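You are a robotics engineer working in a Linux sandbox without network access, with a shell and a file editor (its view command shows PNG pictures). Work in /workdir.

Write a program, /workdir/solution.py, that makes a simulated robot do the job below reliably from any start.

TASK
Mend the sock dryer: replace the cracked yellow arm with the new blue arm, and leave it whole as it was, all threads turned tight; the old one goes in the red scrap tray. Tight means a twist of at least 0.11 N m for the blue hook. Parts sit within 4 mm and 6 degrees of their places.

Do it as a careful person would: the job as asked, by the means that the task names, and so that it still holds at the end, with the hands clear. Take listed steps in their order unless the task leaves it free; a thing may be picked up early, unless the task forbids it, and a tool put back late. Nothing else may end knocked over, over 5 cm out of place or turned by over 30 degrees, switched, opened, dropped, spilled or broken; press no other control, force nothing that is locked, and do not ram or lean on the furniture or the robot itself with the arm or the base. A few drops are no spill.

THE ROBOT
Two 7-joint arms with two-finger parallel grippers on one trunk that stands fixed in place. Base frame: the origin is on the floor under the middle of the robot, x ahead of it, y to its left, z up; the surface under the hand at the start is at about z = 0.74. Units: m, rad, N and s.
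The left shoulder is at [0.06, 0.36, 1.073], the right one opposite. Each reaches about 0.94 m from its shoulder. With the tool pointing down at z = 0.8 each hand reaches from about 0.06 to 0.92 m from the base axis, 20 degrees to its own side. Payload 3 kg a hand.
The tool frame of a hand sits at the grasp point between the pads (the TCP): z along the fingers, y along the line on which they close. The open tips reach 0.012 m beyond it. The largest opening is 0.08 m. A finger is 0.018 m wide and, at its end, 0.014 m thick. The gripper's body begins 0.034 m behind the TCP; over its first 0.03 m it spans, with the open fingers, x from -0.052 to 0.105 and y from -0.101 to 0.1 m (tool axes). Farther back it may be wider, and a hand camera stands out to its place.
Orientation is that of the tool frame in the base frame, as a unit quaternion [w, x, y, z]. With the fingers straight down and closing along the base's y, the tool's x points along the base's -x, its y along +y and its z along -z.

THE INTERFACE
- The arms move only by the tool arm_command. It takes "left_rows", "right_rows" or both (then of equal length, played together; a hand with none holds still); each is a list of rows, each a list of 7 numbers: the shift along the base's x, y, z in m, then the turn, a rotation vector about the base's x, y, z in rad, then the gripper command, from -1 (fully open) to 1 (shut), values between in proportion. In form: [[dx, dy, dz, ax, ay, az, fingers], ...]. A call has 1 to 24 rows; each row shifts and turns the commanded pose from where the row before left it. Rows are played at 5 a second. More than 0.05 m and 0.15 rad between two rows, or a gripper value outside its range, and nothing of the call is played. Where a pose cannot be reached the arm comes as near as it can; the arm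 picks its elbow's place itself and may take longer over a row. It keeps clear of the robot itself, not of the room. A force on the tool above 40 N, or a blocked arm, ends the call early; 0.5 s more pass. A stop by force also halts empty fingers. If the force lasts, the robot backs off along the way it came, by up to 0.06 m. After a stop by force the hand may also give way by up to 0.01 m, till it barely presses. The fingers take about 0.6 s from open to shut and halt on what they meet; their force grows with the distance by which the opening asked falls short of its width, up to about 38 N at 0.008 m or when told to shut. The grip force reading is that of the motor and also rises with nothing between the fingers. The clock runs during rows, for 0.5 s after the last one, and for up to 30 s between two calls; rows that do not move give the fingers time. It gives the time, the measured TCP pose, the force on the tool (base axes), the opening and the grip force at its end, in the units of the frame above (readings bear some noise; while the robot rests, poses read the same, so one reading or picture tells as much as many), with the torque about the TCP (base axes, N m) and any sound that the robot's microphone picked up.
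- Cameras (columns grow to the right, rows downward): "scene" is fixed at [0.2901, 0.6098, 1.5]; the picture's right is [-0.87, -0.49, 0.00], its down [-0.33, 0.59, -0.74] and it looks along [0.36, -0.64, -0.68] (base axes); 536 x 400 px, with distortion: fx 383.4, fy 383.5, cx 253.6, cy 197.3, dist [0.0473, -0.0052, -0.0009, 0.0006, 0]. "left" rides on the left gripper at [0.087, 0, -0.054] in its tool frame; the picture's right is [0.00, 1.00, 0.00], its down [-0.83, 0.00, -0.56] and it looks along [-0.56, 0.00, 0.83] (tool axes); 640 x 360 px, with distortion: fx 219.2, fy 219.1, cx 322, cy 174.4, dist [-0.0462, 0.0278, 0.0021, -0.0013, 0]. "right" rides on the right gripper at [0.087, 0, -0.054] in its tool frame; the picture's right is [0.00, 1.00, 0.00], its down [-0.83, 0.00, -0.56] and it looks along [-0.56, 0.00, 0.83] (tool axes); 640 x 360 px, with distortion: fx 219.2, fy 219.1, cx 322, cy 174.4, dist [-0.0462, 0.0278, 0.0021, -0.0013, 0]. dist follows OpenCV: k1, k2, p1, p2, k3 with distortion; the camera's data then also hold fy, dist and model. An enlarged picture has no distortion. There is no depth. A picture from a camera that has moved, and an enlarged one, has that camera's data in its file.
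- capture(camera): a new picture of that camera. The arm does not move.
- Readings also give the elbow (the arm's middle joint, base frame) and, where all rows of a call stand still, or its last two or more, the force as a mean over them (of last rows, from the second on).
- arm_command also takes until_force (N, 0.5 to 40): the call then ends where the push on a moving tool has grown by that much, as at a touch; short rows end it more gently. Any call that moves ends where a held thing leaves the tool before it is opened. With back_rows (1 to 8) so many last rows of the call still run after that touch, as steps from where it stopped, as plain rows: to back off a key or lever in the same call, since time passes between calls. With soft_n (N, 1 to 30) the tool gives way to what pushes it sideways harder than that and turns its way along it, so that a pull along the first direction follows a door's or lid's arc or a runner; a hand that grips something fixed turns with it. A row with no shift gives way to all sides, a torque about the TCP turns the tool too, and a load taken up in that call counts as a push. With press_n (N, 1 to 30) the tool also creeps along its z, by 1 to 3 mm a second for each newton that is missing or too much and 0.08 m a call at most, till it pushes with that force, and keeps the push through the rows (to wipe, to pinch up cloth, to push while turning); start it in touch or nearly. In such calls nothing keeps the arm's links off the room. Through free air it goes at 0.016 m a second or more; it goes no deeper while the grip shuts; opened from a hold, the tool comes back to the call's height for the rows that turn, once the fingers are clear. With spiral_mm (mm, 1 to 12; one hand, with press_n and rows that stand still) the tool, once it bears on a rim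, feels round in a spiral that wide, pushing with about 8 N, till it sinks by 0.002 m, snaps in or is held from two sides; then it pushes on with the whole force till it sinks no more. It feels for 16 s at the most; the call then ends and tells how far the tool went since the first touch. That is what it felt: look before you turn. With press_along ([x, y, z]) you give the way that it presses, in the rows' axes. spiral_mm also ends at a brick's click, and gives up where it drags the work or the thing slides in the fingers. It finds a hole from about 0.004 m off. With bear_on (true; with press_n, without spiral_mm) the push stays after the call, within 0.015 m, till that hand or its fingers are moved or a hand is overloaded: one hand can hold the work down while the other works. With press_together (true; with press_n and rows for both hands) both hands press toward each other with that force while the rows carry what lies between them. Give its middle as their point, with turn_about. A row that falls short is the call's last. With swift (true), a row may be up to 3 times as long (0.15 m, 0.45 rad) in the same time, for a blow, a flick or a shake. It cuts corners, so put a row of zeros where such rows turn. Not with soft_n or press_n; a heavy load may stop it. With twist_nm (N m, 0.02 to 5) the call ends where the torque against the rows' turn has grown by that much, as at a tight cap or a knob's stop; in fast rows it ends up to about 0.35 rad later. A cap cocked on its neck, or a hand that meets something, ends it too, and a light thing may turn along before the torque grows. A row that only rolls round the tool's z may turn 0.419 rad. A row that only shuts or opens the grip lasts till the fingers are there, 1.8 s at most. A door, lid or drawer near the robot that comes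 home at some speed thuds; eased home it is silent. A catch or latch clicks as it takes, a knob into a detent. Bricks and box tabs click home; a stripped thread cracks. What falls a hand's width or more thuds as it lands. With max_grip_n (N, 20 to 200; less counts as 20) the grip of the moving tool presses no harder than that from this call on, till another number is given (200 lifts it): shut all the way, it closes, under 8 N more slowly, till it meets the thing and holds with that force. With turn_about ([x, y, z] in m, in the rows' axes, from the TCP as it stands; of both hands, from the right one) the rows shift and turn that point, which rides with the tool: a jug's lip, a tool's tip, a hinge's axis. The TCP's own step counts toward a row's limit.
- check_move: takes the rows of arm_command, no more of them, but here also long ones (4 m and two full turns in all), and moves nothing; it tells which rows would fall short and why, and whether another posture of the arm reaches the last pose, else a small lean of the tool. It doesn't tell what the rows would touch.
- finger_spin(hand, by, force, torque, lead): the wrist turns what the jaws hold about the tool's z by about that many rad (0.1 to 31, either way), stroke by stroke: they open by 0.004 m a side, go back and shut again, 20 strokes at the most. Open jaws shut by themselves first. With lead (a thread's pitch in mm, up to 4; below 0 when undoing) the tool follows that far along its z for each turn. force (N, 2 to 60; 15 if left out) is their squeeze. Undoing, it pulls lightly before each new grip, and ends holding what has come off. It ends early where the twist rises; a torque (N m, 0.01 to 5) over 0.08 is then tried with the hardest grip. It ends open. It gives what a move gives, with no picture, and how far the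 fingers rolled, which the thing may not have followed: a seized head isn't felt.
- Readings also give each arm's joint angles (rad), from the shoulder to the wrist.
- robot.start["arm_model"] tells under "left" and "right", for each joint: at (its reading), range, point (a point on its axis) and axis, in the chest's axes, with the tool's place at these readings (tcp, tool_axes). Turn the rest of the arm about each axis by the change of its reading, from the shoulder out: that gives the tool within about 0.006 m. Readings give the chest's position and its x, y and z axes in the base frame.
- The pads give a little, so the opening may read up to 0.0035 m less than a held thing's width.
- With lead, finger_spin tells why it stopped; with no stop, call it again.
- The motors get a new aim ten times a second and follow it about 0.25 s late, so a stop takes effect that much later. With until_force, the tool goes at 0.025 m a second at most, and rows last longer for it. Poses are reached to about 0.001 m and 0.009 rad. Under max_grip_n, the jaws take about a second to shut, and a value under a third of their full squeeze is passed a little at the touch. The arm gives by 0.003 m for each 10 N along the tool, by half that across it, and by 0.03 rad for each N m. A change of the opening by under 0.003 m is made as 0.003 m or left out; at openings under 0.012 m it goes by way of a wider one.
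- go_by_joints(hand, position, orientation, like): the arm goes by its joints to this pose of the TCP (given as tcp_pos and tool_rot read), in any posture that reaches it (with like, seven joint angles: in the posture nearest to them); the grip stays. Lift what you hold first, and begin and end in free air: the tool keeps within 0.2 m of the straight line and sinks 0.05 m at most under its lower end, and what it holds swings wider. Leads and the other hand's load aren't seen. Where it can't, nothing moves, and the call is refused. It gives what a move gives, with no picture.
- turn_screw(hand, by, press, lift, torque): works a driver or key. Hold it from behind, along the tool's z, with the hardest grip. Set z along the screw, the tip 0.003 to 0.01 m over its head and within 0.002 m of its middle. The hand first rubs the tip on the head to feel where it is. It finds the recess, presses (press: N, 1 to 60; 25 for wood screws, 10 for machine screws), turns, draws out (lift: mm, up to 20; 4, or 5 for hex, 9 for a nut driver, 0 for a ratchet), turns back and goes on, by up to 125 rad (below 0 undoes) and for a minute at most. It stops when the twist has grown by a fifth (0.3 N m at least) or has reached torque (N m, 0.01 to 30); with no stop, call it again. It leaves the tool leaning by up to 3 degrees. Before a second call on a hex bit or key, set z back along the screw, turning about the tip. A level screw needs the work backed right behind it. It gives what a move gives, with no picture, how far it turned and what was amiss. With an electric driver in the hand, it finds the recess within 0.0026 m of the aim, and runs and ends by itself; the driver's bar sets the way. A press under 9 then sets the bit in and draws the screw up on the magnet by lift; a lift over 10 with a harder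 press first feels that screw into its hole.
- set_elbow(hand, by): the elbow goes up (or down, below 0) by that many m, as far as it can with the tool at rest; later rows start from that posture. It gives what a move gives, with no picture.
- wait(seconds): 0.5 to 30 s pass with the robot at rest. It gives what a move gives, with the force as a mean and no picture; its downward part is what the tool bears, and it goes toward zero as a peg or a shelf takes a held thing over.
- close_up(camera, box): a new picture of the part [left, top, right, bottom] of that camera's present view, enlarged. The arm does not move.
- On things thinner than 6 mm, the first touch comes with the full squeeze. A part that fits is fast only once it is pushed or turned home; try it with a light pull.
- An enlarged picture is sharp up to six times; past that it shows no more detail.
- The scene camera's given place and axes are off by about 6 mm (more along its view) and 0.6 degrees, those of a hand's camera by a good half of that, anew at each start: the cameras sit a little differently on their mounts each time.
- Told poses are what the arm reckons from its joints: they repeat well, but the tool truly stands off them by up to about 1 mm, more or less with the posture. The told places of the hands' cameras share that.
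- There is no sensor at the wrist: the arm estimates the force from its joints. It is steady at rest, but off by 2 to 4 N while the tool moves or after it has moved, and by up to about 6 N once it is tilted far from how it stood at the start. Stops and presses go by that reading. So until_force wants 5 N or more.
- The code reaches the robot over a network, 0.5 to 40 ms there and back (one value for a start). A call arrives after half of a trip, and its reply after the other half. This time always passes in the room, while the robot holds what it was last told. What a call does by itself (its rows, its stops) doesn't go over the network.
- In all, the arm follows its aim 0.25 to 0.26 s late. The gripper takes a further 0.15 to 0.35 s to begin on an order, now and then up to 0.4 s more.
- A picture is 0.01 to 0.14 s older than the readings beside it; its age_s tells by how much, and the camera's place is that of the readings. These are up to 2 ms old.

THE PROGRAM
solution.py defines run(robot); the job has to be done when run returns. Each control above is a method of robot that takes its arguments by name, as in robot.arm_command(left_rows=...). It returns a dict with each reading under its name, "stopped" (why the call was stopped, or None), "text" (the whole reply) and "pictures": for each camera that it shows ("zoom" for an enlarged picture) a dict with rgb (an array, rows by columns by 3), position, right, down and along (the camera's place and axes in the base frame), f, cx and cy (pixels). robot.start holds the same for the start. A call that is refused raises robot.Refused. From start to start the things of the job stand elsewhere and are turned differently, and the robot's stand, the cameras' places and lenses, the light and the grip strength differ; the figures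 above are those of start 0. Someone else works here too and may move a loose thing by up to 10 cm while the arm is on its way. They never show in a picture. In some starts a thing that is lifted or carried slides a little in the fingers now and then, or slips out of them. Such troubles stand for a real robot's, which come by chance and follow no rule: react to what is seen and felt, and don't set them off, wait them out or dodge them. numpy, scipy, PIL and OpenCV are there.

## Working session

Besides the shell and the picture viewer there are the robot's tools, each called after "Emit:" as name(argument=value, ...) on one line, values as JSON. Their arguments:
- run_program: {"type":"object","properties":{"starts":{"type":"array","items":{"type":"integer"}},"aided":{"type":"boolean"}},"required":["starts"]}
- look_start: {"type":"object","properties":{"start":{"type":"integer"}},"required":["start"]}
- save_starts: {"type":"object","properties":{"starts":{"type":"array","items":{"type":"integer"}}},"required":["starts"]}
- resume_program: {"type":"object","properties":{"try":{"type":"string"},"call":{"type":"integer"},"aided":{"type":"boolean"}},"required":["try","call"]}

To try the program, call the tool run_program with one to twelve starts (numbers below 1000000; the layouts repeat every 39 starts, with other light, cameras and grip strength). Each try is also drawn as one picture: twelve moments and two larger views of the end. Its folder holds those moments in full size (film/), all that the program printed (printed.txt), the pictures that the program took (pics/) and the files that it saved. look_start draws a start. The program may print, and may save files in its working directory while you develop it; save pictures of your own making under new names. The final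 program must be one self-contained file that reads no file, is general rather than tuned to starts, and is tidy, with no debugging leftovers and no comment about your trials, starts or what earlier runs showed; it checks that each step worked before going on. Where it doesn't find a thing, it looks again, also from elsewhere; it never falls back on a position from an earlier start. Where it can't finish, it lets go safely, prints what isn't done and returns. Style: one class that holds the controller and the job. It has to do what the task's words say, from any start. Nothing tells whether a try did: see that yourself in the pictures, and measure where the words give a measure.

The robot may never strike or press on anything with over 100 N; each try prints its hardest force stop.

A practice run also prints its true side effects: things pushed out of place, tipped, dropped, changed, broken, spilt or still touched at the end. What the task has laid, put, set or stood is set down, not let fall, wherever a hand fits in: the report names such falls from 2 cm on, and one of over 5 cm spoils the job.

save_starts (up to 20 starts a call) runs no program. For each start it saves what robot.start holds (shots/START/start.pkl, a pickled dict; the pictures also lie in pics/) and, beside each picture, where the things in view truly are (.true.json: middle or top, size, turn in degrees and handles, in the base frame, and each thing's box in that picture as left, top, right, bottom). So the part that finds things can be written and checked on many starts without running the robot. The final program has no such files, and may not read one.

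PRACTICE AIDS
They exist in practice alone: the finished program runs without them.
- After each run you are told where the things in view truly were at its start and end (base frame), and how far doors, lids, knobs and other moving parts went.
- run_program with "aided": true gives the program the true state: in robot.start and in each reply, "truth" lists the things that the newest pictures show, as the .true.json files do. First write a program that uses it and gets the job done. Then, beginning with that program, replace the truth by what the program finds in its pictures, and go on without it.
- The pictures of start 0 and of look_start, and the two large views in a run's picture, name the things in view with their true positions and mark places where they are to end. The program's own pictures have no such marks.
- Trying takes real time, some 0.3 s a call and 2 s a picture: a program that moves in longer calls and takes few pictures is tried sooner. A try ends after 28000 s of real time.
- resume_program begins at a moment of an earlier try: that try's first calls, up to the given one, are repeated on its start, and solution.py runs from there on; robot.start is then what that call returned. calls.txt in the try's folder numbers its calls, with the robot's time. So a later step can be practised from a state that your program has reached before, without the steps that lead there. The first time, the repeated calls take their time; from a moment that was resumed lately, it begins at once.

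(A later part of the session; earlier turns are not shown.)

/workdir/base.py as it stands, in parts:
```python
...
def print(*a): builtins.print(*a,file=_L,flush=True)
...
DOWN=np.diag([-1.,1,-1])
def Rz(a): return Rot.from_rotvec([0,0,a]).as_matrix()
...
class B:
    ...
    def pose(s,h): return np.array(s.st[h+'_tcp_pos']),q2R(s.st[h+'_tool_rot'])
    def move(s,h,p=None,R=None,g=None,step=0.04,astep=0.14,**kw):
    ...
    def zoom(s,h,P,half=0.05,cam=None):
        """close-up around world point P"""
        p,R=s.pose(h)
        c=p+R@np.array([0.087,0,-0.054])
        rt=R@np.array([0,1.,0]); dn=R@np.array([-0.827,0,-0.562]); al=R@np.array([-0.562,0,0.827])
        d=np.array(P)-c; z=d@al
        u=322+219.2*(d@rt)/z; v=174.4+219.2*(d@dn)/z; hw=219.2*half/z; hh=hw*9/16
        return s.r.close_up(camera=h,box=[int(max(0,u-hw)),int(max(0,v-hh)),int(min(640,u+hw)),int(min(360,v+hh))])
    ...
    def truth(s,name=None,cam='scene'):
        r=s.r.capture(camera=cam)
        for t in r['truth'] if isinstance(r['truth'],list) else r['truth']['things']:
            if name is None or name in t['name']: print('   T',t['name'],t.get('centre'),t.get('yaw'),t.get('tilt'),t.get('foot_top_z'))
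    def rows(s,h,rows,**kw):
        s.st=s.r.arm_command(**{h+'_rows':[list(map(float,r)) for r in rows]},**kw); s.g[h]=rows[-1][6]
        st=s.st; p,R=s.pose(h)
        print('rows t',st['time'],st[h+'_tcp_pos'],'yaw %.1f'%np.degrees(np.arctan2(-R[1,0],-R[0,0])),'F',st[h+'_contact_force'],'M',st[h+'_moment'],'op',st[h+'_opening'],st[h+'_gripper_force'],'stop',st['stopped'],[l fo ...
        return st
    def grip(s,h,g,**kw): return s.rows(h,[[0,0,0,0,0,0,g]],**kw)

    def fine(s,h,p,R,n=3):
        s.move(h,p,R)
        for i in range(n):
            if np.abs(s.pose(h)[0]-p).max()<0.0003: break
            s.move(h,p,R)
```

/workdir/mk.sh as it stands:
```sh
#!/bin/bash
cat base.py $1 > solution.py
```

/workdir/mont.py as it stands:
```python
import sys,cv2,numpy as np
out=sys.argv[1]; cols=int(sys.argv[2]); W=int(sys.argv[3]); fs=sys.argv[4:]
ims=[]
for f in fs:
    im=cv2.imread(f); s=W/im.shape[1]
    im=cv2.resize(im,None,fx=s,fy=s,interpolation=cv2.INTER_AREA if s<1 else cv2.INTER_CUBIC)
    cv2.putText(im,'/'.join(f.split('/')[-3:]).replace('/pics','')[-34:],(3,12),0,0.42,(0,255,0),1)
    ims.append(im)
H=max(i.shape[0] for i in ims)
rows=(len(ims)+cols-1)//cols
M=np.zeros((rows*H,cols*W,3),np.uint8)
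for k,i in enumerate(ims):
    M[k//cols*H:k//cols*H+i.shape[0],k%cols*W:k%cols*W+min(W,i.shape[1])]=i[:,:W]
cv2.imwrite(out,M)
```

```bash
cd /workdir; grep -v '^move' runs/009_start0/log.txt | cut -c1-150; P=runs/009_start0/pics;  python3 mont.py m.png 3 560 $(ls $P/*.png | grep -v 000_ | tail -n +2); tail -8 runs/009_start0/calls.txt
```

```text
rows t 101.7 [0.5307, -0.2699, 0.818] yaw -0.0 F [-2.0, 0.9, -0.9] M [0.04, -0.29, 0.13] op 0.007 37.8 stop stopped in row 8 (right hand): the force o
rows t 102.8 [0.5307, -0.2699, 0.8179] yaw -0.0 F [-1.7, 0.9, -0.8] M [0.05, -0.26, 0.14] op 0.04 0.0 stop None []
   T blue hook [0.53, -0.27, 0.783] 180.0 0 [0.74, 0.825]
rows t 113.7 [0.6802, -0.0503, 0.8403] yaw -0.3 F [-0.1, 0.4, -0.1] M [0.0, 0.03, 0.09] op 0.0311 38.5 stop None []
rows t 116.2 [0.6799, -0.0506, 0.8811] yaw -0.3 F [2.1, -1.4, -1.2] M [0.18, 0.26, -0.2] op 0.0311 37.2 stop None []
   T hub lid [0.68, -0.05, 0.939] -90.0 0 [0.93, 0.948]
rows t 128.1 [0.7995, -0.2714, 0.7595] yaw 89.8 F [0.7, -0.9, 0.3] M [0.19, 0.08, 0.11] op 0.0311 38.0 stop stopped in row 12 (right hand): the force 
rows t 129.2 [0.7995, -0.2714, 0.7594] yaw 89.8 F [0.6, -1.0, 0.0] M [0.22, 0.06, 0.11] op 0.0521 0.0 stop None []
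   T hub lid [0.799, -0.271, 0.749] 1.0 0 [0.74, 0.758]
rows t 143.6 [0.6024, -0.0053, 0.8159] yaw -30.1 F [2.7, -0.4, -2.3] M [-0.11, 0.15, -0.05] op 0.0092 38.3 stop None []
   T cracked yellow arm [0.598, -0.003, 0.784] 150.0 1 [0.748, 0.821]
rows t 145.0 [0.6025, -0.0051, 0.8231] yaw -30.0 F [0.2, -1.4, 0.1] M [0.14, 0.06, -0.22] op 0.0092 38.2 stop None []
rows t 146.3 [0.6024, -0.0051, 0.8313] yaw -30.0 F [0.5, 0.3, -3.9] M [-0.02, 0.11, -0.04] op 0.0092 37.7 stop None []
rows t 147.7 [0.6022, -0.005, 0.8395] yaw -30.0 F [-0.7, 0.8, -2.5] M [-0.04, 0.0, -0.21] op 0.0092 38.1 stop None []
rows t 149.0 [0.6022, -0.0049, 0.8478] yaw -30.0 F [0.2, -1.6, -1.1] M [0.22, 0.06, -0.19] op 0.0092 38.2 stop None []
rows t 150.3 [0.6021, -0.005, 0.8552] yaw -30.0 F [1.9, 0.6, -0.8] M [-0.03, 0.24, -0.12] op 0.0092 38.1 stop None []
   T cracked yellow arm [0.598, -0.003, 0.824] 150.0 1 [0.788, 0.861]
   T cracked yellow arm [0.598, -0.003, 0.869] 150.0 1 [0.832, 0.905]
125 151.3 s arm_command
126 151.3 s capture
127 152.7 s arm_command
128 156.3 s arm_command
129 158.7 s arm_command
130 158.7 s capture
131 158.7 s close_up
132 158.8 s close_up
```

View /workdir/m.png

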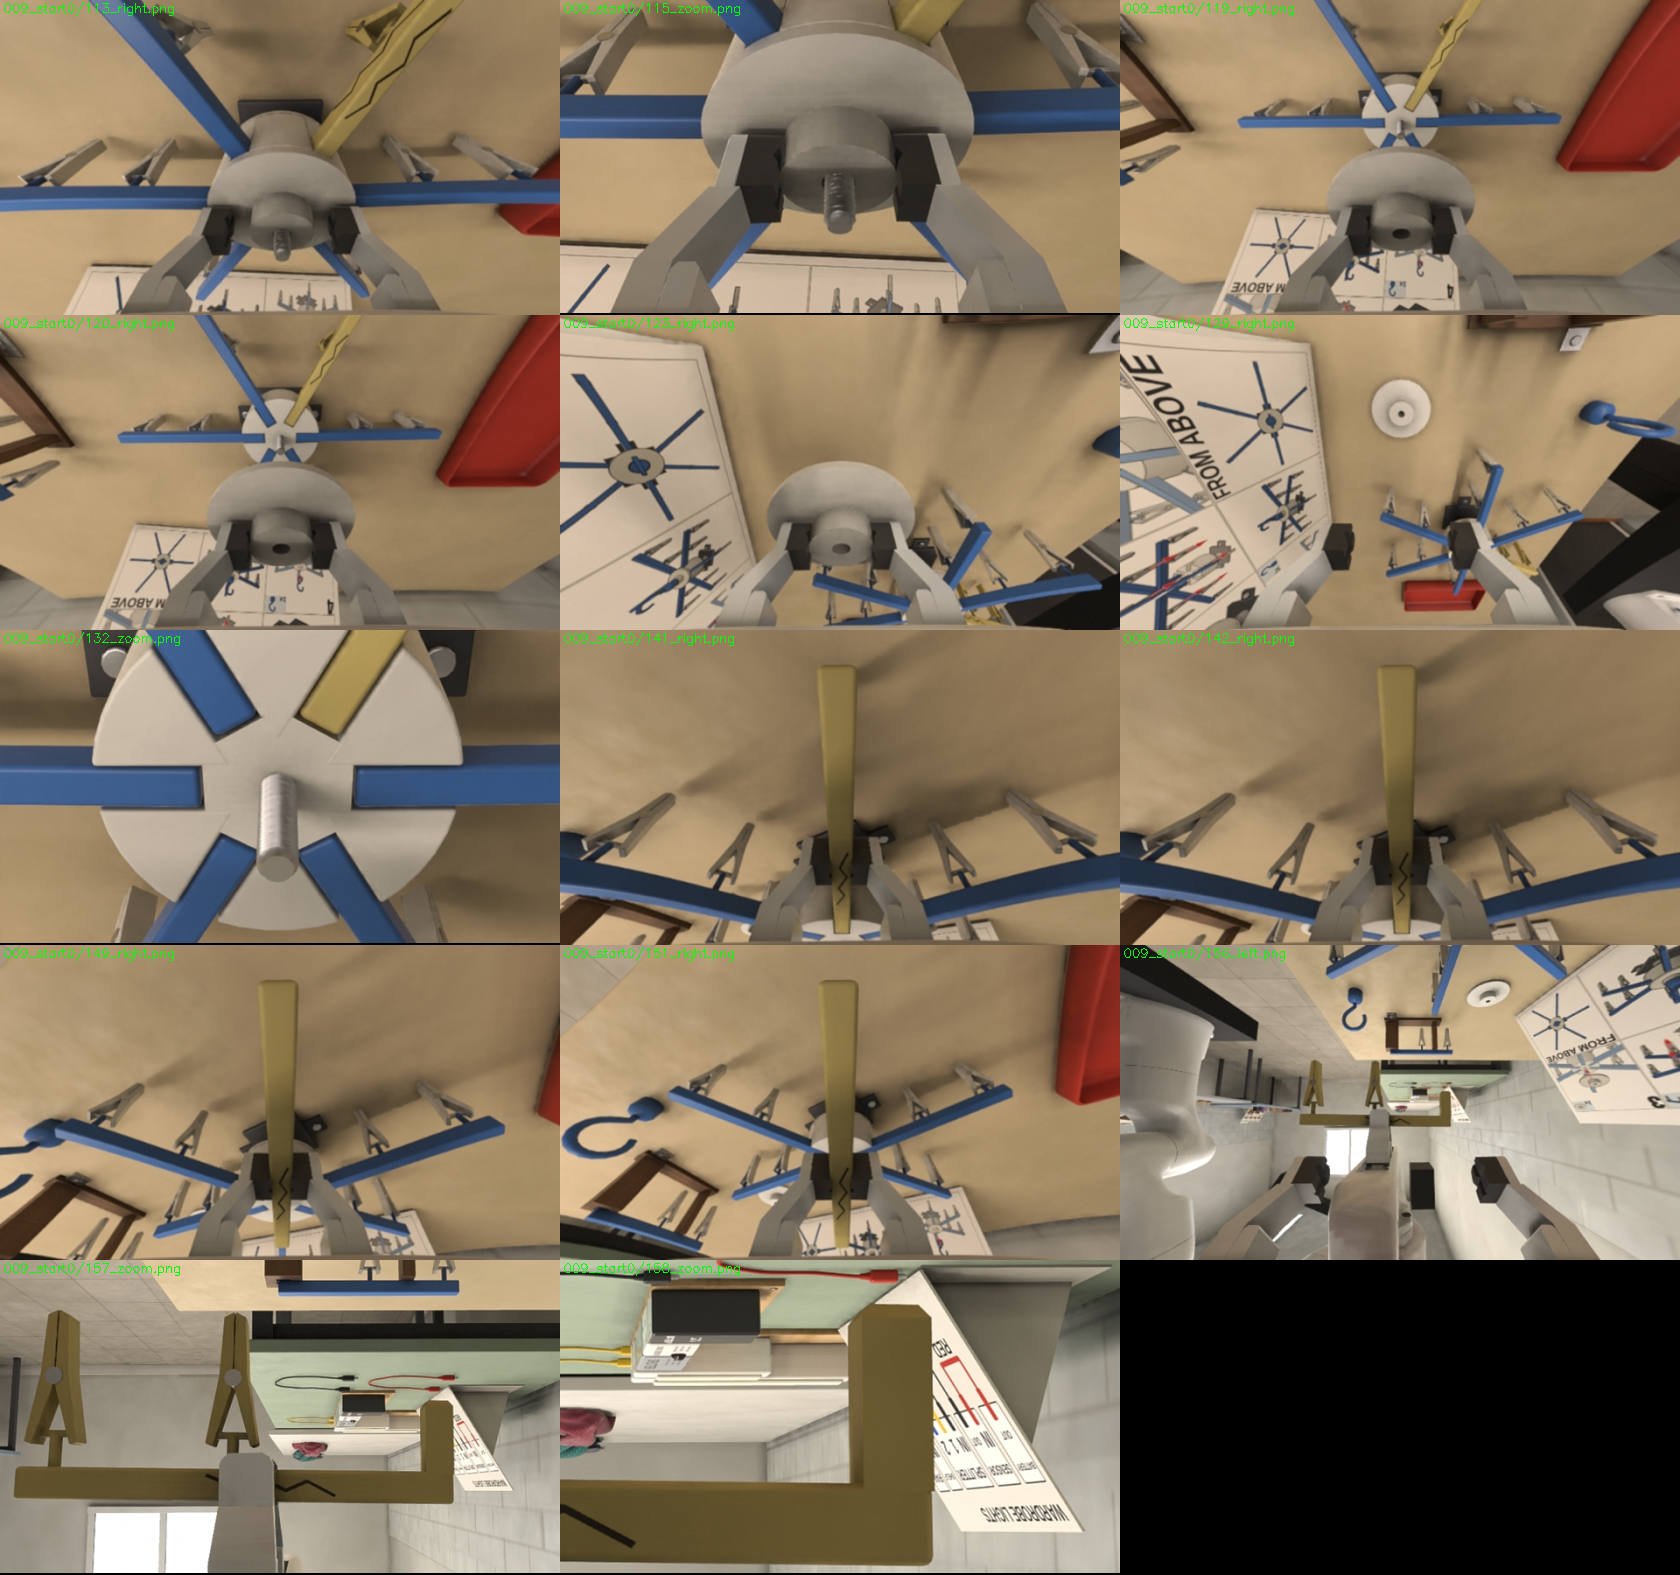

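```bash
cd /workdir; sed -n '22,34p' runs/009_start0/calls.txt; cat > e6.py <<'E'
def run(robot):
    b=B(robot)
    for h,pts in (('right',[(0.78,0.05),(0.78,-0.1),(0.73,0.0),(0.72,0.09),(0.68,0.05),(0.78,-0.43)]),('left',[(0.78,0.05),(0.78,-0.1),(0.73,0.0),(0.70,-0.055),(0.65,-0.105),(0.78,0.39)])):
        p0,R0=b.pose(h)
        for x,y in pts:
            for z in (0.82,0.92,1.02):
                d=np.array([x,y,z])-p0
                r=robot.check_move(**{h+'_rows':[[*map(float,d),0,0,0,-1]]})
                print(h,x,y,z,r['text'][:230].replace('\n',' | '))
    print(r.keys())
E
./mk.sh e6.py
```

```text
22 28.6 s arm_command
23 29.4 s arm_command
24 31.1 s arm_command
25 33.2 s arm_command
26 33.2 s capture
27 34.4 s arm_command
28 35.1 s arm_command
29 37.2 s arm_command
30 38.0 s arm_command
31 38.7 s arm_command
32 39.4 s arm_command
33 40.1 s arm_command
34 41.9 s arm_command
```

Emit:
run_program(starts=[13], aided=true)

```text
start 13: the program ran to its end; ended at 0 s after 36 calls; force stops 0; side effects: none; picture: runs/010_start13/film.png
truly, at the start (base frame, m): blue arm middle [0.78, -0.045, 0.785], turned -90.0 degrees; blue arm middle [0.862, 0.003, 0.785], turned -30.0 degrees; blue arm middle [0.862, 0.097, 0.785], turned 30.0 degrees; blue arm middle [0.78, 0.144, 0.785], turned 90.0 degrees; blue arm middle [0.773, -0.28, 0.797], turned 0.0 degrees; blue arm middle [0.698, 0.003, 0.785], turned -150.0 degrees; hub lid middle [0.78, 0.05, 0.83], turned -90.0 degrees; blue hook middle [0.78, 0.05, 0.882], turned -90.0 degrees; cracked yellow arm middle [0.698, 0.097, 0.785], turned 150.0 degrees; scrap tray top [0.78, 0.39, 0.744], turned -90.0 degrees; red scrap tray middle [0.78, 0.39, 0.755], turned -90.0 degrees
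truly, at the end (base frame, m): blue arm middle [0.78, -0.045, 0.785], turned -90.0 degrees; blue arm middle [0.862, 0.003, 0.785], turned -30.0 degrees; blue arm middle [0.862, 0.097, 0.785], turned 30.0 degrees; blue arm middle [0.78, 0.144, 0.785], turned 90.0 degrees; blue arm middle [0.773, -0.28, 0.797], turned 0.0 degrees; blue arm middle [0.698, 0.003, 0.785], turned -150.0 degrees; hub lid middle [0.78, 0.05, 0.83], turned -90.0 degrees; blue hook middle [0.78, 0.05, 0.882], turned -90.0 degrees; cracked yellow arm middle [0.698, 0.097, 0.785], turned 150.0 degrees; scrap tray top [0.78, 0.39, 0.744], turned -90.0 degrees; red scrap tray middle [0.78, 0.39, 0.755], turned -90.0 degrees
```

```bash
cd /workdir; cut -c1-200 runs/010_start13/log.txt | awk '!/ 0.82 .*all rows|xxx/' ; sed -n '100,127p' runs/009_start0/calls.txt | tr '\n' ';'
```

```text
right 0.78 0.05 0.82 right hand would fall short: row 1 (row 1: the arm is stretched; short by 0.04 m and 0.0 rad; no clear posture reaches the last pose from here; it does with the tool turned by [0.
right 0.78 0.05 0.92 right hand would fall short: row 1 (row 1: the arm is stretched; short by 0.041 m and 0.0 rad; no clear posture reaches the last pose from here; it does with the tool turned by [0
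right 0.78 0.05 1.02 right hand would fall short: row 1 (row 1: the arm is stretched; short by 0.06 m and 0.0 rad; no clear posture reaches the last pose from here; it does with the tool turned by [0.
right 0.78 -0.1 0.82 every row is in reach
right 0.78 -0.1 0.92 every row is in reach
right 0.78 -0.1 1.02 every row is in reach
right 0.73 0.0 0.82 every row is in reach
right 0.73 0.0 0.92 every row is in reach
right 0.73 0.0 1.02 every row is in reach
right 0.72 0.09 0.82 every row is in reach
right 0.72 0.09 0.92 every row is in reach
right 0.72 0.09 1.02 right hand would fall short: row 1 (row 1: the arm is stretched; short by 0.013 m and 0.0 rad; no clear posture reaches the last pose from here; it does with the tool turned by [0
right 0.68 0.05 0.82 every row is in reach
right 0.68 0.05 0.92 every row is in reach
right 0.68 0.05 1.02 every row is in reach
right 0.78 -0.43 0.82 every row is in reach
right 0.78 -0.43 0.92 every row is in reach
right 0.78 -0.43 1.02 every row is in reach
left 0.78 0.05 0.82 every row is in reach
left 0.78 0.05 0.92 every row is in reach
left 0.78 0.05 1.02 every row is in reach
left 0.78 -0.1 0.82 left hand would fall short: row 1 (row 1: the arm is stretched; short by 0.075 m and 0.0 rad; no clear posture reaches the last pose from here)
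left 0.78 -0.1 0.92 left hand would fall short: row 1 (row 1: the arm would meet the other arm; short by 0.079 m and 0.0 rad; no clear posture reaches the last pose from here)
left 0.78 -0.1 1.02 left hand would fall short: row 1 (row 1: the arm is stretched; short by 0.091 m and 0.0 rad; no clear posture reaches the last pose from here)
left 0.73 0.0 0.82 every row is in reach
left 0.73 0.0 0.92 every row is in reach
left 0.73 0.0 1.02 every row is in reach
left 0.7 -0.055 0.82 every row is in reach
left 0.7 -0.055 0.92 every row is in reach
left 0.7 -0.055 1.02 every row is in reach
left 0.65 -0.105 0.82 every row is in reach
left 0.65 -0.105 0.92 left hand would fall short: row 1 (row 1: the arm would meet the other arm; short by 0.053 m and 0.0 rad; no clear posture reaches the last pose from here; it does with the tool 
left 0.65 -0.105 1.02 left hand would fall short: row 1 (row 1: the arm would meet the other arm; short by 0.054 m and 0.0 rad; no clear posture reaches the last pose from here; it does with the tool 
left 0.78 0.39 0.82 every row is in reach
left 0.78 0.39 0.92 every row is in reach
left 0.78 0.39 1.02 every row is in reach
dict_keys(['stopped', 'text', 'every row is in reach', 'truth', 'pictures'])
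100 120.2 s arm_command;101 121.3 s arm_command;102 121.3 s capture;103 125.1 s arm_command;104 128.1 s arm_command;105 129.2 s arm_command;106 130.7 s arm_command;107 130.8 s capture;108 133.7 s arm_command;109 133.7 s close_up;110 135.1 s arm_command;111 139.0 s arm_command;112 139.7 s arm_command;113 140.4 s arm_command;114 141.2 s arm_command;115 141.9 s arm_command;116 143.6 s arm_command;117 143.7 s capture;118 143.7 s capture;119 145.0 s arm_command;120 146.3 s arm_command;121 147.7 s arm_command;122 149.0 s arm_command;123 150.3 s arm_command;124 150.4 s capture;125 151.3 s arm_command;126 151.3 s capture;127 152.7 s arm_command;
```

```bash
cd /workdir; cat > e7.py <<'E'
def run(robot):
    b=B(robot); h='left'; b.g['right']=-0.3
    H=np.array([0.68,-0.05,0.])
    b.move('right',[0.55,-0.42,1.0])
    u=np.array([np.cos(np.radians(150)),np.sin(np.radians(150)),0])
    R=Rz(np.radians(-30))@DOWN
    G=H+u*0.09
    b.move(h,G+[0,0,1.0],R,g=0.3)
    b.move(h,G+[0,0,0.85],R)
    b.move(h,G+[0,0,0.815],R,until_force=8)
    b.fine(h,G+[0,0,0.815],R)
    b.rows(h,[[0,0,0,0,0,0,1]]*4)
    b.rows(h,[[0,0,0.004,0,0,0,1]]*10)
    b.move(h,G+[0,0,0.93])
    T=np.array([0.68,0.29,0])
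    R2=Rz(-np.pi/2)@DOWN
    b.move(h,T+[0,0,0.93],R2)
    b.move(h,T+[0,0,0.83],R2)
    b.rows(h,[[0,0,-0.002,0,0,0,1]]*15,until_force=5)
    b.truth('yellow',h)
    b.rows(h,[[0,0,0,0,0,0,-1]]*6)
    b.truth('yellow',h)
    b.move(h,T+[0,0,0.95],R2)
    b.truth('yellow',h)
    b.move(h,[0.4,0.5,1.05],R2)
    h='right'
    b.move(h,H+u*0.03+[0,0,0.97],Rz(-np.pi/6)@DOWN)
    b.move(h,H-u*0.04+[0,0,0.9],Rz(-np.pi/6)@DOWN)
    b.zoom(h,H+u*0.02+[0,0,0.82],0.04)
    b.move(h,H+u*0.03+[0,0,0.88],Rz(-np.pi/6)@DOWN)
    b.zoom(h,H+u*0.02+[0,0,0.82],0.04)
    N=np.array([0.673+0.0785-0.0785-0.0045,-0.38,0])
    b.move(h,H+u*0.03+[0,0,0.97])
    b.move(h,N+[0,0,0.97],Rz(np.pi/2)@DOWN,g=0.3)
    RN=Rz(np.pi)@DOWN
    b.move(h,N+[0,0,0.86],RN)
    b.move(h,N+[0,0,0.826],RN,until_force=8)
    b.fine(h,N+[0,0,0.826],RN)
    b.rows(h,[[0,0,0,0,0,0,1]]*4)
    robot.capture(camera=h)
    for i in range(2): b.rows(h,[[0,0,0.004,0,0,0,1]]*5)
    b.move(h,N+[0,0,0.95],RN)
    b.move(h,(N+G)/2+[0,0,0.95],Rz(np.pi/2)@DOWN)
    b.move(h,G+[0,0,0.93],R)
    b.fine(h,G+[0,0,0.85],R)
    b.truth('blue arm',h)
    b.rows(h,[[0,0,-0.002,0,0,0,1]]*22,until_force=8)
    b.truth('blue arm',h)
    b.rows(h,[[0,0,0,0,0,0,0.3]]*4)
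    b.move(h,G+[0,0,0.95],R)
    P=np.array([0.799,-0.271,0.]); RL=Rz(np.pi/2)@DOWN
    b.move(h,P+[0,0,0.95],RL,g=-0.3)
    b.move(h,P+[0,0,0.86],RL)
    b.move(h,P+[0,0,0.76],RL,until_force=8)
    b.fine(h,P+[0,0,0.76],RL)
    b.rows(h,[[0,0,0,0,0,0,1]]*4)
    b.move(h,P+[0,0,0.93],RL)
    b.move(h,H+[0,0,0.93],DOWN)
    b.fine(h,H+[0,0,0.88],DOWN)
    b.rows(h,[[0,0,-0.002,0,0,0,1]]*22,until_force=8)
    b.truth('lid',h)
    b.rows(h,[[0,0,0,0,0,0,-0.3]]*4)
    b.move(h,H+[0,0,0.97],DOWN)
    P=np.array([0.53,-0.27,0.])
    b.move(h,P+[0,0,0.97],DOWN,g=0)
    b.move(h,P+[0,0,0.85],DOWN)
    b.move(h,P+[0,0,0.818],DOWN,until_force=8)
    b.fine(h,P+[0,0,0.818],DOWN)
    b.rows(h,[[0,0,0,0,0,0,1]]*4)
    b.move(h,P+[0,0,0.97],DOWN)
    R=Rz(np.pi/2)@DOWN
    b.move(h,H+[0,0,0.97],R)
    b.fine(h,H+[0,0,0.94],R)
    b.truth('hook',h)
    b.rows(h,[[0,0,-0.001,0,0,0,1]]*22,until_force=8)
    b.truth('hook',h)
    b.rows(h,[[0,0,0,0,0,0,1]]*4)
E
./mk.sh e7.py
```

```text
(no output)
```

Emit:
resume_program(try="009_start0", call=108, aided=true)

```text
start 0: the program ran to its end; ended at 260 s after 80 calls; force stops 0; side effects: dryer hook is still touched; picture: runs/011_start0/film.png
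truly, at the start (base frame, m): blue arm middle [0.68, -0.145, 0.785], turned -90.0 degrees; blue arm middle [0.762, -0.097, 0.785], turned -30.0 degrees; blue arm middle [0.762, -0.003, 0.785], turned 30.0 degrees; blue arm middle [0.68, 0.044, 0.785], turned 90.0 degrees; blue arm middle [0.673, -0.38, 0.797], turned 0.0 degrees; blue arm middle [0.598, -0.097, 0.785], turned -150.0 degrees; hub lid middle [0.68, -0.05, 0.83], turned -90.0 degrees; blue hook middle [0.68, -0.05, 0.882], turned -90.0 degrees; cracked yellow arm middle [0.598, -0.003, 0.785], turned 150.0 degrees; scrap tray top [0.68, 0.29, 0.744], turned -90.0 degrees; red scrap tray middle [0.68, 0.29, 0.755], turned -90.0 degrees
truly, at the end (base frame, m): blue arm middle [0.68, -0.145, 0.784], turned -90.0 degrees; blue arm middle [0.762, -0.097, 0.784], turned -30.0 degrees; blue arm middle [0.762, -0.003, 0.784], turned 30.0 degrees; blue arm middle [0.68, 0.044, 0.784], turned 90.0 degrees; blue arm middle [0.598, -0.003, 0.785], turned 150.0 degrees; blue arm middle [0.598, -0.097, 0.784], turned -150.0 degrees; hub lid middle [0.679, -0.05, 0.83], turned -89.0 degrees; blue hook middle [0.68, -0.049, 0.894], turned -90.0 degrees; cracked yellow arm middle [0.68, 0.273, 0.775], turned 90.0 degrees; leaflet middle [1.025, -0.155, 0.873], turned -97.0 degrees; red scrap tray middle [0.68, 0.299, 0.755], turned -90.0 degrees
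```

```bash
cd /workdir; grep -v '^move' runs/011_start0/log.txt | grep -v 'T blue arm \[0.\(76\|68\)' | cut -c1-150; P=runs/011_start0/pics;  python3 mont.py m.png 3 560 $(ls $P/*.png | grep -v 000_ ); tail -5 runs/011_start0/calls.txt
```

```text
rows t 149.9 [0.6021, -0.0052, 0.8142] yaw -30.0 F [1.8, 0.5, -0.6] M [0.05, 0.37, -0.18] op 0.0092 38.0 stop None []
rows t 152.4 [0.6028, -0.005, 0.8542] yaw -30.0 F [2.6, -1.1, -1.1] M [0.08, 0.27, -0.1] op 0.0092 37.6 stop None []
rows t 161.1 [0.6801, 0.2905, 0.8089] yaw -90.0 F [1.2, -0.3, -1.6] M [0.14, 0.18, -0.04] op 0.009 38.0 stop stopped in row 12 (left hand): the force 
   T cracked yellow arm [0.68, 0.296, 0.779] 90.0 1 [0.744, 0.815]
rows t 164.1 [0.68, 0.2906, 0.8088] yaw -90.2 F [1.2, -0.3, -1.6] M [0.09, 0.18, -0.03] op 0.0801 0.1 stop None []
   T cracked yellow arm [0.68, 0.273, 0.775] 90.0 25 [0.71, 0.84]
   T cracked yellow arm [0.68, 0.273, 0.775] 90.0 25 [0.71, 0.84]
rows t 187.2 [0.6683, -0.3793, 0.8258] yaw -180.0 F [0.5, 2.2, -1.7] M [-0.15, 0.05, 0.05] op 0.0101 37.9 stop None []
rows t 188.8 [0.6683, -0.3795, 0.846] yaw -180.0 F [0.1, -0.6, -1.9] M [0.04, 0.09, -0.22] op 0.0101 37.9 stop None []
rows t 190.3 [0.6681, -0.3796, 0.8659] yaw -180.0 F [1.4, 0.2, -2.0] M [0.0, 0.21, -0.17] op 0.0101 37.9 stop None []
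   T blue arm [0.597, -0.002, 0.821] 150.0 1 [0.785, 0.857]
   T blue arm [0.598, -0.097, 0.784] -150.0 1 [0.748, 0.821]
rows t 204.8 [0.603, -0.0051, 0.815] yaw -30.3 F [2.2, 1.3, -0.1] M [-0.12, 0.21, 0.07] op 0.0101 37.9 stop stopped in row 22 (right hand): the force 
   T blue arm [0.598, -0.003, 0.786] 150.0 0 [0.751, 0.821]
   T blue arm [0.598, -0.097, 0.784] -150.0 1 [0.748, 0.821]
rows t 206.6 [0.6022, -0.0056, 0.8146] yaw -30.3 F [2.9, 1.0, -2.2] M [0.05, 0.26, 0.08] op 0.028 0.1 stop None []
rows t 221.8 [0.7988, -0.2707, 0.7596] yaw 89.8 F [1.6, -0.3, 0.5] M [0.02, 0.25, 0.05] op 0.0311 38.2 stop None []
rows t 234.7 [0.6805, -0.0495, 0.8407] yaw -0.0 F [1.3, 0.4, 0.1] M [0.03, 0.2, 0.11] op 0.0311 37.8 stop stopped in row 22 (right hand): the force on
   T hub lid [0.679, -0.05, 0.83] -89.0 0 [0.821, 0.839]
rows t 236.5 [0.6796, -0.05, 0.8407] yaw -0.0 F [2.1, 0.3, -0.8] M [0.06, 0.24, 0.14] op 0.0521 0.1 stop None []
rows t 247.1 [0.53, -0.2704, 0.818] yaw 0.1 F [0.1, 0.8, -1.0] M [-0.04, 0.09, 0.03] op 0.007 37.7 stop None []
   T blue hook [0.679, -0.05, 0.904] -90.0 1 [0.861, 0.947]
rows t 258.4 [0.6801, -0.0492, 0.9292] yaw 90.1 F [0.8, -1.0, -0.9] M [0.25, 0.11, 0.09] op 0.007 38.3 stop stopped in row 16 (right hand): the force 
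   T blue hook [0.68, -0.049, 0.894] -90.0 1 [0.851, 0.937]
rows t 259.8 [0.6801, -0.0492, 0.9292] yaw 90.1 F [0.7, -1.0, -0.7] M [0.24, 0.1, 0.09] op 0.007 38.3 stop None []
184 254.7 s arm_command
185 254.8 s capture
186 258.4 s arm_command
187 258.5 s capture
188 259.8 s arm_command
```

View /workdir/m.png

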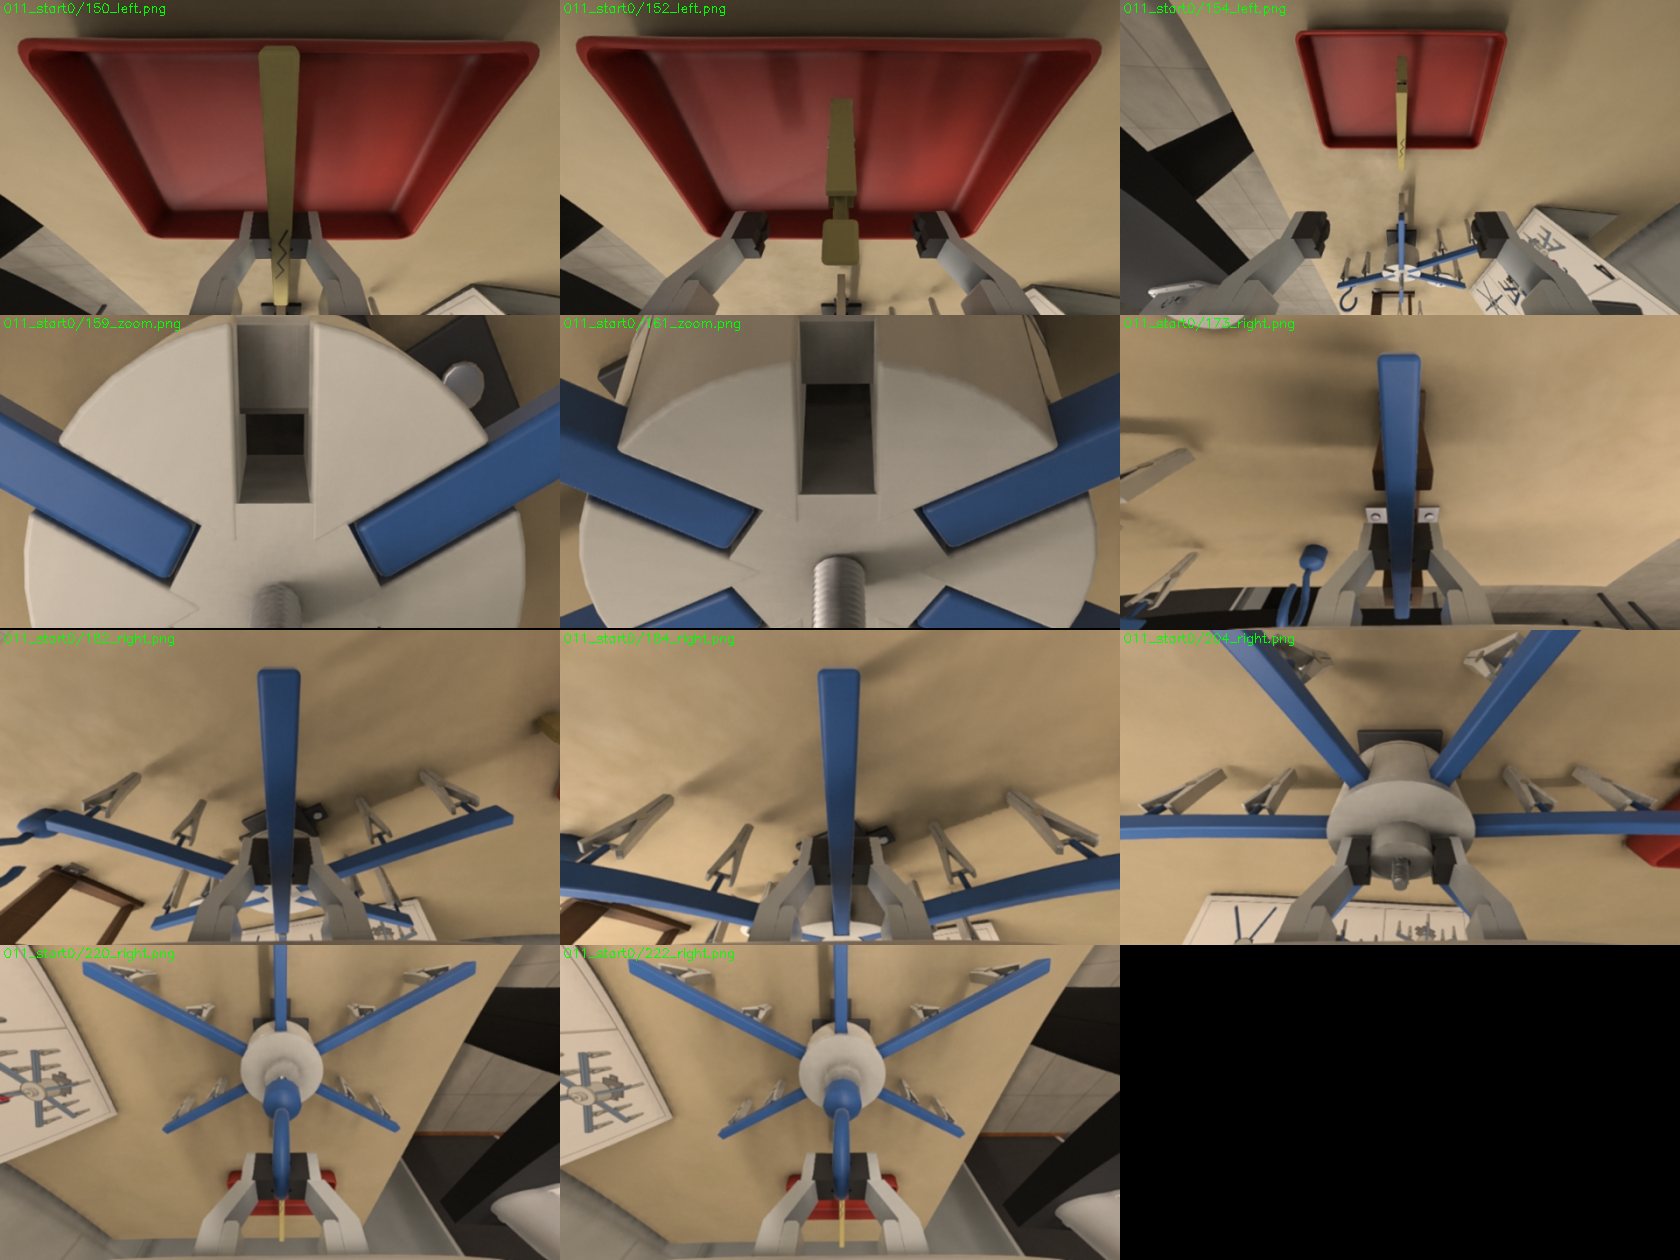

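```bash
cd /workdir; cat > e8.py <<'E'
def run(robot):
    b=B(robot); h='right'; b.g[h]=1
    H=np.array([0.68,-0.05,0.])
    b.rows(h,[[0,0,0,0,0,0,1]]*6,press_n=8,spiral_mm=3)
    print(b.st['text'])
    b.truth('hook',h)
    b.rows(h,[[0,0,0,0,0,0,1]]*4)
    b.rows(h,[[0,0,-0.000625/8,0,0,-np.pi/8,1]]*8,press_n=4)
    b.truth('hook',h)
    R=Rz(np.pi/2)@DOWN
    for k in range(1,7):
        z=b.pose(h)[0][2]
        b.grip(h,0)
        b.move(h,b.pose(h)[0]+[0,0,0.02])
        b.rows(h,[[0,0,0,0,0,np.pi/8,0]]*8)
        b.fine(h,H+[0,0,0.922-0.000625*k],R)
        b.rows(h,[[0,0,0,0,0,0,1]]*4)
        b.rows(h,[[0,0,-0.000625/8,0,0,-np.pi/8,1]]*8)
        b.truth('hook',h)
    b.grip(h,0)
    b.move(h,b.pose(h)[0]+[0,0,0.02])
    b.rows(h,[[0,0,0,0,0,np.pi/8,0]]*8+[[0,0,0,0,0,np.pi/8,0]]*8)
    b.fine(h,H+[0,0,0.9175],Rz(1.5*np.pi-0.0)@DOWN)
    b.rows(h,[[0,0,0,0,0,0,1]]*4)
    b.rows(h,[[0,0,0,0,0,-np.pi/8,1]]*4)
    for i in range(26):
        b.rows(h,[[0,0,0,0,0,-np.radians(5),1]]*2+[[0,0,0,0,0,0,1]]*3)
        if i%2: b.truth('hook',h)
E
./mk.sh e8.py
```

```text
(no output)
```

Emit:
resume_program(try="011_start0", call=188, aided=true)

```text
start 0: the program ran to its end; ended at 381 s after 103 calls; force stops 0; side effects: dryer hook is still touched; picture: runs/012_start0/film.png
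truly, at the start (base frame, m): blue arm middle [0.68, -0.145, 0.785], turned -90.0 degrees; blue arm middle [0.762, -0.097, 0.785], turned -30.0 degrees; blue arm middle [0.762, -0.003, 0.785], turned 30.0 degrees; blue arm middle [0.68, 0.044, 0.785], turned 90.0 degrees; blue arm middle [0.673, -0.38, 0.797], turned 0.0 degrees; blue arm middle [0.598, -0.097, 0.785], turned -150.0 degrees; hub lid middle [0.68, -0.05, 0.83], turned -90.0 degrees; blue hook middle [0.68, -0.05, 0.882], turned -90.0 degrees; cracked yellow arm middle [0.598, -0.003, 0.785], turned 150.0 degrees; scrap tray top [0.68, 0.29, 0.744], turned -90.0 degrees; red scrap tray middle [0.68, 0.29, 0.755], turned -90.0 degrees
truly, at the end (base frame, m): blue arm middle [0.68, -0.145, 0.785], turned -90.0 degrees; blue arm middle [0.762, -0.097, 0.785], turned -30.0 degrees; blue arm middle [0.762, -0.003, 0.785], turned 30.0 degrees; blue arm middle [0.68, 0.044, 0.785], turned 90.0 degrees; blue arm middle [0.598, -0.003, 0.785], turned 150.0 degrees; blue arm middle [0.598, -0.097, 0.785], turned -150.0 degrees; hub lid middle [0.679, -0.05, 0.83], turned -90.0 degrees; blue hook middle [0.68, -0.05, 0.882], turned 153.0 degrees; cracked yellow arm middle [0.68, 0.273, 0.775], turned 90.0 degrees; scrap tray top [0.68, 0.299, 0.744], turned -90.0 degrees; leaflet middle [1.025, -0.155, 0.873], turned -97.0 degrees; red scrap tray middle [0.68, 0.299, 0.755], turned -90.0 degrees
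```

```bash
cd /workdir; grep -v '^move' runs/012_start0/log.txt | grep -v 'op 0.04 \|^left\|^chest\|^right_' | cut -c1-230 | sed 's/stop None//; s/op 0.007//'
```

```text
rows t 264.6 [0.68, -0.0506, 0.9215] yaw 90.1 F [0.4, -0.6, 0.3] M [0.22, 0.02, 0.15]  38.7 stop stopped in row 6 (right hand): it sank and bears again, or is held from two sides; the commanded pose is now the measured one
time: 264.6
right joints allow a turn about the tool's z of: [3.142, -2.967]
the right tool went since the first touch: [-0.0004, -0.0015, -0.0075]
stopped in row 6 (right hand): it sank and bears again, or is held from two sides; the commanded pose is now the measured one
   T blue hook [0.68, -0.05, 0.887] -90.0 0 [0.844, 0.929]
rows t 266.0 [0.68, -0.0506, 0.9215] yaw 90.1 F [0.2, -0.5, -0.3] M [0.2, 0.03, 0.15]  38.7  []
rows t 268.7 [0.6798, -0.0497, 0.9209] yaw -90.1 F [-1.3, 1.1, 1.8] M [0.08, 0.05, 0.09]  37.8  []
   T blue hook [0.68, -0.05, 0.886] 90.0 0 [0.843, 0.929]
rows t 276.7 [0.6799, -0.0499, 0.9212] yaw 90.2 F [-0.5, -0.2, 0.8] M [0.19, 0.15, 0.0]  38.2  []
rows t 278.8 [0.6799, -0.0501, 0.9206] yaw -90.0 F [0.6, -0.4, -1.8] M [0.11, 0.19, -0.05]  38.1  []
   T blue hook [0.68, -0.05, 0.885] -90.0 0 [0.843, 0.928]
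rows t 286.9 [0.6801, -0.0501, 0.9211] yaw 89.8 F [1.3, 1.0, -2.9] M [0.01, -0.04, 0.02]  38.3  []
rows t 289.0 [0.68, -0.05, 0.9203] yaw -90.2 F [2.1, 0.5, 0.0] M [-0.01, 0.27, -0.05]  37.9  []
   T blue hook [0.68, -0.05, 0.885] 90.0 0 [0.842, 0.927]
rows t 297.8 [0.68, -0.0497, 0.9206] yaw 90.2 F [3.1, -1.4, -1.0] M [0.28, 0.22, 0.01]  37.5  []
rows t 300.0 [0.68, -0.0506, 0.9201] yaw -89.8 F [1.0, -0.7, -0.5] M [0.13, 0.2, 0.03]  38.2  []
   T blue hook [0.68, -0.05, 0.884] -90.0 0 [0.841, 0.927]
rows t 307.9 [0.6799, -0.0496, 0.9198] yaw 89.8 F [2.3, 0.0, 1.0] M [-0.02, 0.25, 0.05]  38.7  []
rows t 310.0 [0.6798, -0.0507, 0.9191] yaw -90.6 F [-1.8, -4.7, 0.5] M [0.08, 0.2, 0.02]  37.7  []
   T blue hook [0.68, -0.05, 0.883] 90.0 0 [0.841, 0.926]
rows t 317.6 [0.6799, -0.05, 0.9189] yaw 90.2 F [0.3, 1.1, 0.4] M [-0.04, 0.15, -0.04]  37.8  []
rows t 319.8 [0.68, -0.0502, 0.9181] yaw -90.0 F [1.1, -0.9, 0.7] M [0.17, 0.27, 0.11]  38.3  []
   T blue hook [0.68, -0.05, 0.883] -90.0 0 [0.84, 0.925]
rows t 326.2 [0.6798, -0.05, 0.9181] yaw 89.8 F [2.5, 0.9, -0.7] M [0.08, 0.1, -0.01]  38.3  []
rows t 328.5 [0.6798, -0.0499, 0.9174] yaw -90.3 F [2.0, -0.1, -0.6] M [0.08, 0.24, 0.0]  38.0  []
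   T blue hook [0.68, -0.05, 0.882] 90.0 0 [0.84, 0.925]
rows t 340.0 [0.6803, -0.0508, 0.9182] yaw -90.2 F [3.9, 1.8, 0.1] M [0.03, 0.21, -0.1]  37.7  []
rows t 341.3 [0.68, -0.0505, 0.9177] yaw 179.7 F [5.5, -0.1, 1.1] M [0.25, 0.21, -0.02]  37.9  []
rows t 342.9 [0.68, -0.0504, 0.9177] yaw 169.9 F [5.6, 2.3, 0.6] M [0.13, 0.22, 0.01]  37.7  []
rows t 344.4 [0.68, -0.0504, 0.9177] yaw 159.9 F [4.4, 2.2, -1.2] M [0.11, 0.02, 0.05]  37.7  []
   T blue hook [0.68, -0.05, 0.882] -20.0 0 [0.839, 0.924]
rows t 345.9 [0.6801, -0.0504, 0.9175] yaw 149.6 F [3.9, 2.0, -0.4] M [0.02, 0.1, -0.09]  38.0  []
rows t 347.5 [0.6802, -0.0504, 0.9175] yaw 139.8 F [3.5, 1.9, -0.7] M [0.03, -0.02, -0.02]  38.5  []
   T blue hook [0.68, -0.05, 0.882] -40.0 0 [0.839, 0.924]
rows t 349.0 [0.6802, -0.0504, 0.9175] yaw 129.7 F [7.1, 0.9, -1.8] M [0.26, 0.31, 0.06]  37.5  []
rows t 350.6 [0.6802, -0.0504, 0.9174] yaw 119.7 F [3.2, 2.4, -0.1] M [-0.03, -0.07, -0.02]  37.9  []
   T blue hook [0.68, -0.05, 0.882] -60.0 0 [0.839, 0.924]
rows t 352.1 [0.6802, -0.0503, 0.9174] yaw 109.6 F [5.8, -0.4, -0.7] M [0.27, 0.27, -0.09]  38.2  []
rows t 353.6 [0.6803, -0.0503, 0.9173] yaw 99.8 F [4.3, 1.8, 1.6] M [0.09, 0.06, 0.01]  38.0  []
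   T blue hook [0.68, -0.05, 0.882] -80.0 0 [0.839, 0.924]
rows t 355.2 [0.6803, -0.0503, 0.9173] yaw 89.8 F [5.2, 2.8, -0.5] M [0.02, 0.07, -0.02]  38.3  []
rows t 356.7 [0.6804, -0.0503, 0.9173] yaw 80.2 F [3.7, 1.6, -1.8] M [0.04, 0.0, 0.08]  38.4  []
   T blue hook [0.68, -0.05, 0.882] -99.0 0 [0.839, 0.924]
rows t 358.3 [0.6804, -0.0503, 0.9173] yaw 70.5 F [5.0, 2.5, 0.2] M [0.29, -0.02, 0.52] 3 37.5  []
rows t 359.8 [0.6803, -0.0505, 0.9172] yaw 61.1 F [5.2, 2.1, 0.0] M [-0.23, 0.07, 0.69] op 0.0084 37.8  []
   T blue hook [0.68, -0.05, 0.882] -114.0 0 [0.839, 0.924]
rows t 361.4 [0.6799, -0.051, 0.9173] yaw 51.4 F [2.4, 2.1, 0.5] M [0.13, -0.19, 0.76] op 0.0106 38.3  []
rows t 362.9 [0.6798, -0.051, 0.9174] yaw 41.5 F [2.9, 0.9, -1.5] M [-0.39, 0.25, 0.8] op 0.0129 37.6  []
   T blue hook [0.68, -0.05, 0.882] -120.0 0 [0.839, 0.924]
rows t 364.5 [0.6802, -0.0505, 0.9175] yaw 31.7 F [5.8, 3.7, -0.2] M [-0.3, 0.16, 0.94] op 0.0151 37.7  []
rows t 366.0 [0.68, -0.0506, 0.9177] yaw 21.9 F [5.5, 1.0, -0.3] M [0.32, -0.01, 1.12] op 0.0171 38.0  []
   T blue hook [0.68, -0.05, 0.882] -128.0 0 [0.839, 0.924]
rows t 367.6 [0.6801, -0.0505, 0.9178] yaw 12.3 F [6.9, 4.1, -0.5] M [-0.48, 0.28, 1.33] op 0.0182 38.1  []
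rows t 369.1 [0.68, -0.0505, 0.9178] yaw 2.9 F [7.0, 0.4, -1.6] M [-0.21, 0.43, 1.68] op 0.0193 38.0  []
   T blue hook [0.68, -0.05, 0.882] -141.0 0 [0.839, 0.924]
rows t 370.7 [0.68, -0.0504, 0.9177] yaw -6.7 F [2.1, -1.3, 0.2] M [-0.13, 0.21, 1.9] op 0.0199 37.8  []
rows t 372.2 [0.6801, -0.0504, 0.9176] yaw -16.1 F [5.3, 0.1, -1.0] M [0.21, -0.03, 2.31] op 0.0207 38.1  []
   T blue hook [0.68, -0.05, 0.882] -157.0 0 [0.839, 0.924]
rows t 373.7 [0.6802, -0.0504, 0.9175] yaw -25.3 F [8.5, -0.5, 1.9] M [-0.07, 0.65, 2.71] op 0.0213 37.8  []
rows t 375.3 [0.6804, -0.0504, 0.9174] yaw -34.9 F [8.9, 2.0, 0.1] M [-0.09, 0.86, 2.98] op 0.0218 37.6  []
   T blue hook [0.68, -0.05, 0.882] -173.0 0 [0.839, 0.924]
rows t 376.8 [0.6806, -0.0505, 0.9173] yaw -44.3 F [6.9, 1.5, -1.0] M [0.08, -0.28, 3.31] op 0.0224 37.9  []
rows t 378.4 [0.6805, -0.0503, 0.9172] yaw -53.7 F [7.1, -0.4, 0.4] M [0.34, -0.36, 3.66] op 0.023 38.2  []
   T blue hook [0.68, -0.05, 0.882] 171.0 0 [0.839, 0.924]
rows t 379.9 [0.6805, -0.0503, 0.917] yaw -63.0 F [9.6, 0.3, 1.2] M [0.34, 1.54, 4.06] op 0.0238 38.2  []
rows t 381.4 [0.6805, -0.0502, 0.9168] yaw -72.1 F [6.1, 0.1, 1.7] M [0.22, -0.69, 3.77] op 0.0241 37.7  []
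   T blue hook [0.68, -0.05, 0.882] 153.0 0 [0.839, 0.924]
```

```bash
cd /workdir; cat > e9.py <<'E'
def run(robot):
    b=B(robot); h='right'; b.g[h]=1
    H=np.array([0.68,-0.05,0.])
    R=Rz(np.radians(150))@DOWN
    b.move(h,H+[0,0,0.94],R)
    b.fine(h,H+[0,0,0.935],R)
    b.rows(h,[[0,0,-0.001,0,0,0,1]]*18,until_force=8)
    b.truth('hook',h)
    b.rows(h,[[0,0,0,0,0,0,1]]*6,press_n=8,spiral_mm=3)
    b.truth('hook',h)
    b.rows(h,[[0,0,-0.000625/8,0,0,-np.pi/8,1]]*8,press_n=4)
    b.truth('hook',h)
    for k in range(1,7):
        b.grip(h,-1)
        b.rows(h,[[0,0,0,0,0,np.pi/8,-1]]*8)
        b.fine(h,H+[0,0,0.922-0.000625*k],R)
        b.rows(h,[[0,0,0,0,0,0,1]]*4)
        b.rows(h,[[0,0,-0.000625/8,0,0,-np.pi/8,1]]*8,twist_nm=0.3)
        b.truth('hook',h)
    b.grip(h,-1)
    b.rows(h,[[0,0,0,0,0,np.pi/8,-1]]*8)
    b.fine(h,H+[0,0,0.9175],R)
    b.rows(h,[[0,0,0,0,0,0,1]]*4)
    b.rows(h,[[0,0,0,0,0,-np.pi/8,1]]*6,twist_nm=0.3)
    for i in range(30):
        b.rows(h,[[0,0,0,0,0,-np.radians(2),1]]*2+[[0,0,0,0,0,0,1]]*3)
        if b.st[h+'_moment'][2]>0.5: break
    b.truth('hook',h)
    for i in range(14):
        b.rows(h,[[0,0,0,0,0,np.radians(1.5),1]]*2+[[0,0,0,0,0,0,1]]*3)
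    b.truth('hook',h)
E
./mk.sh e9.py
```

```text
(no output)
```

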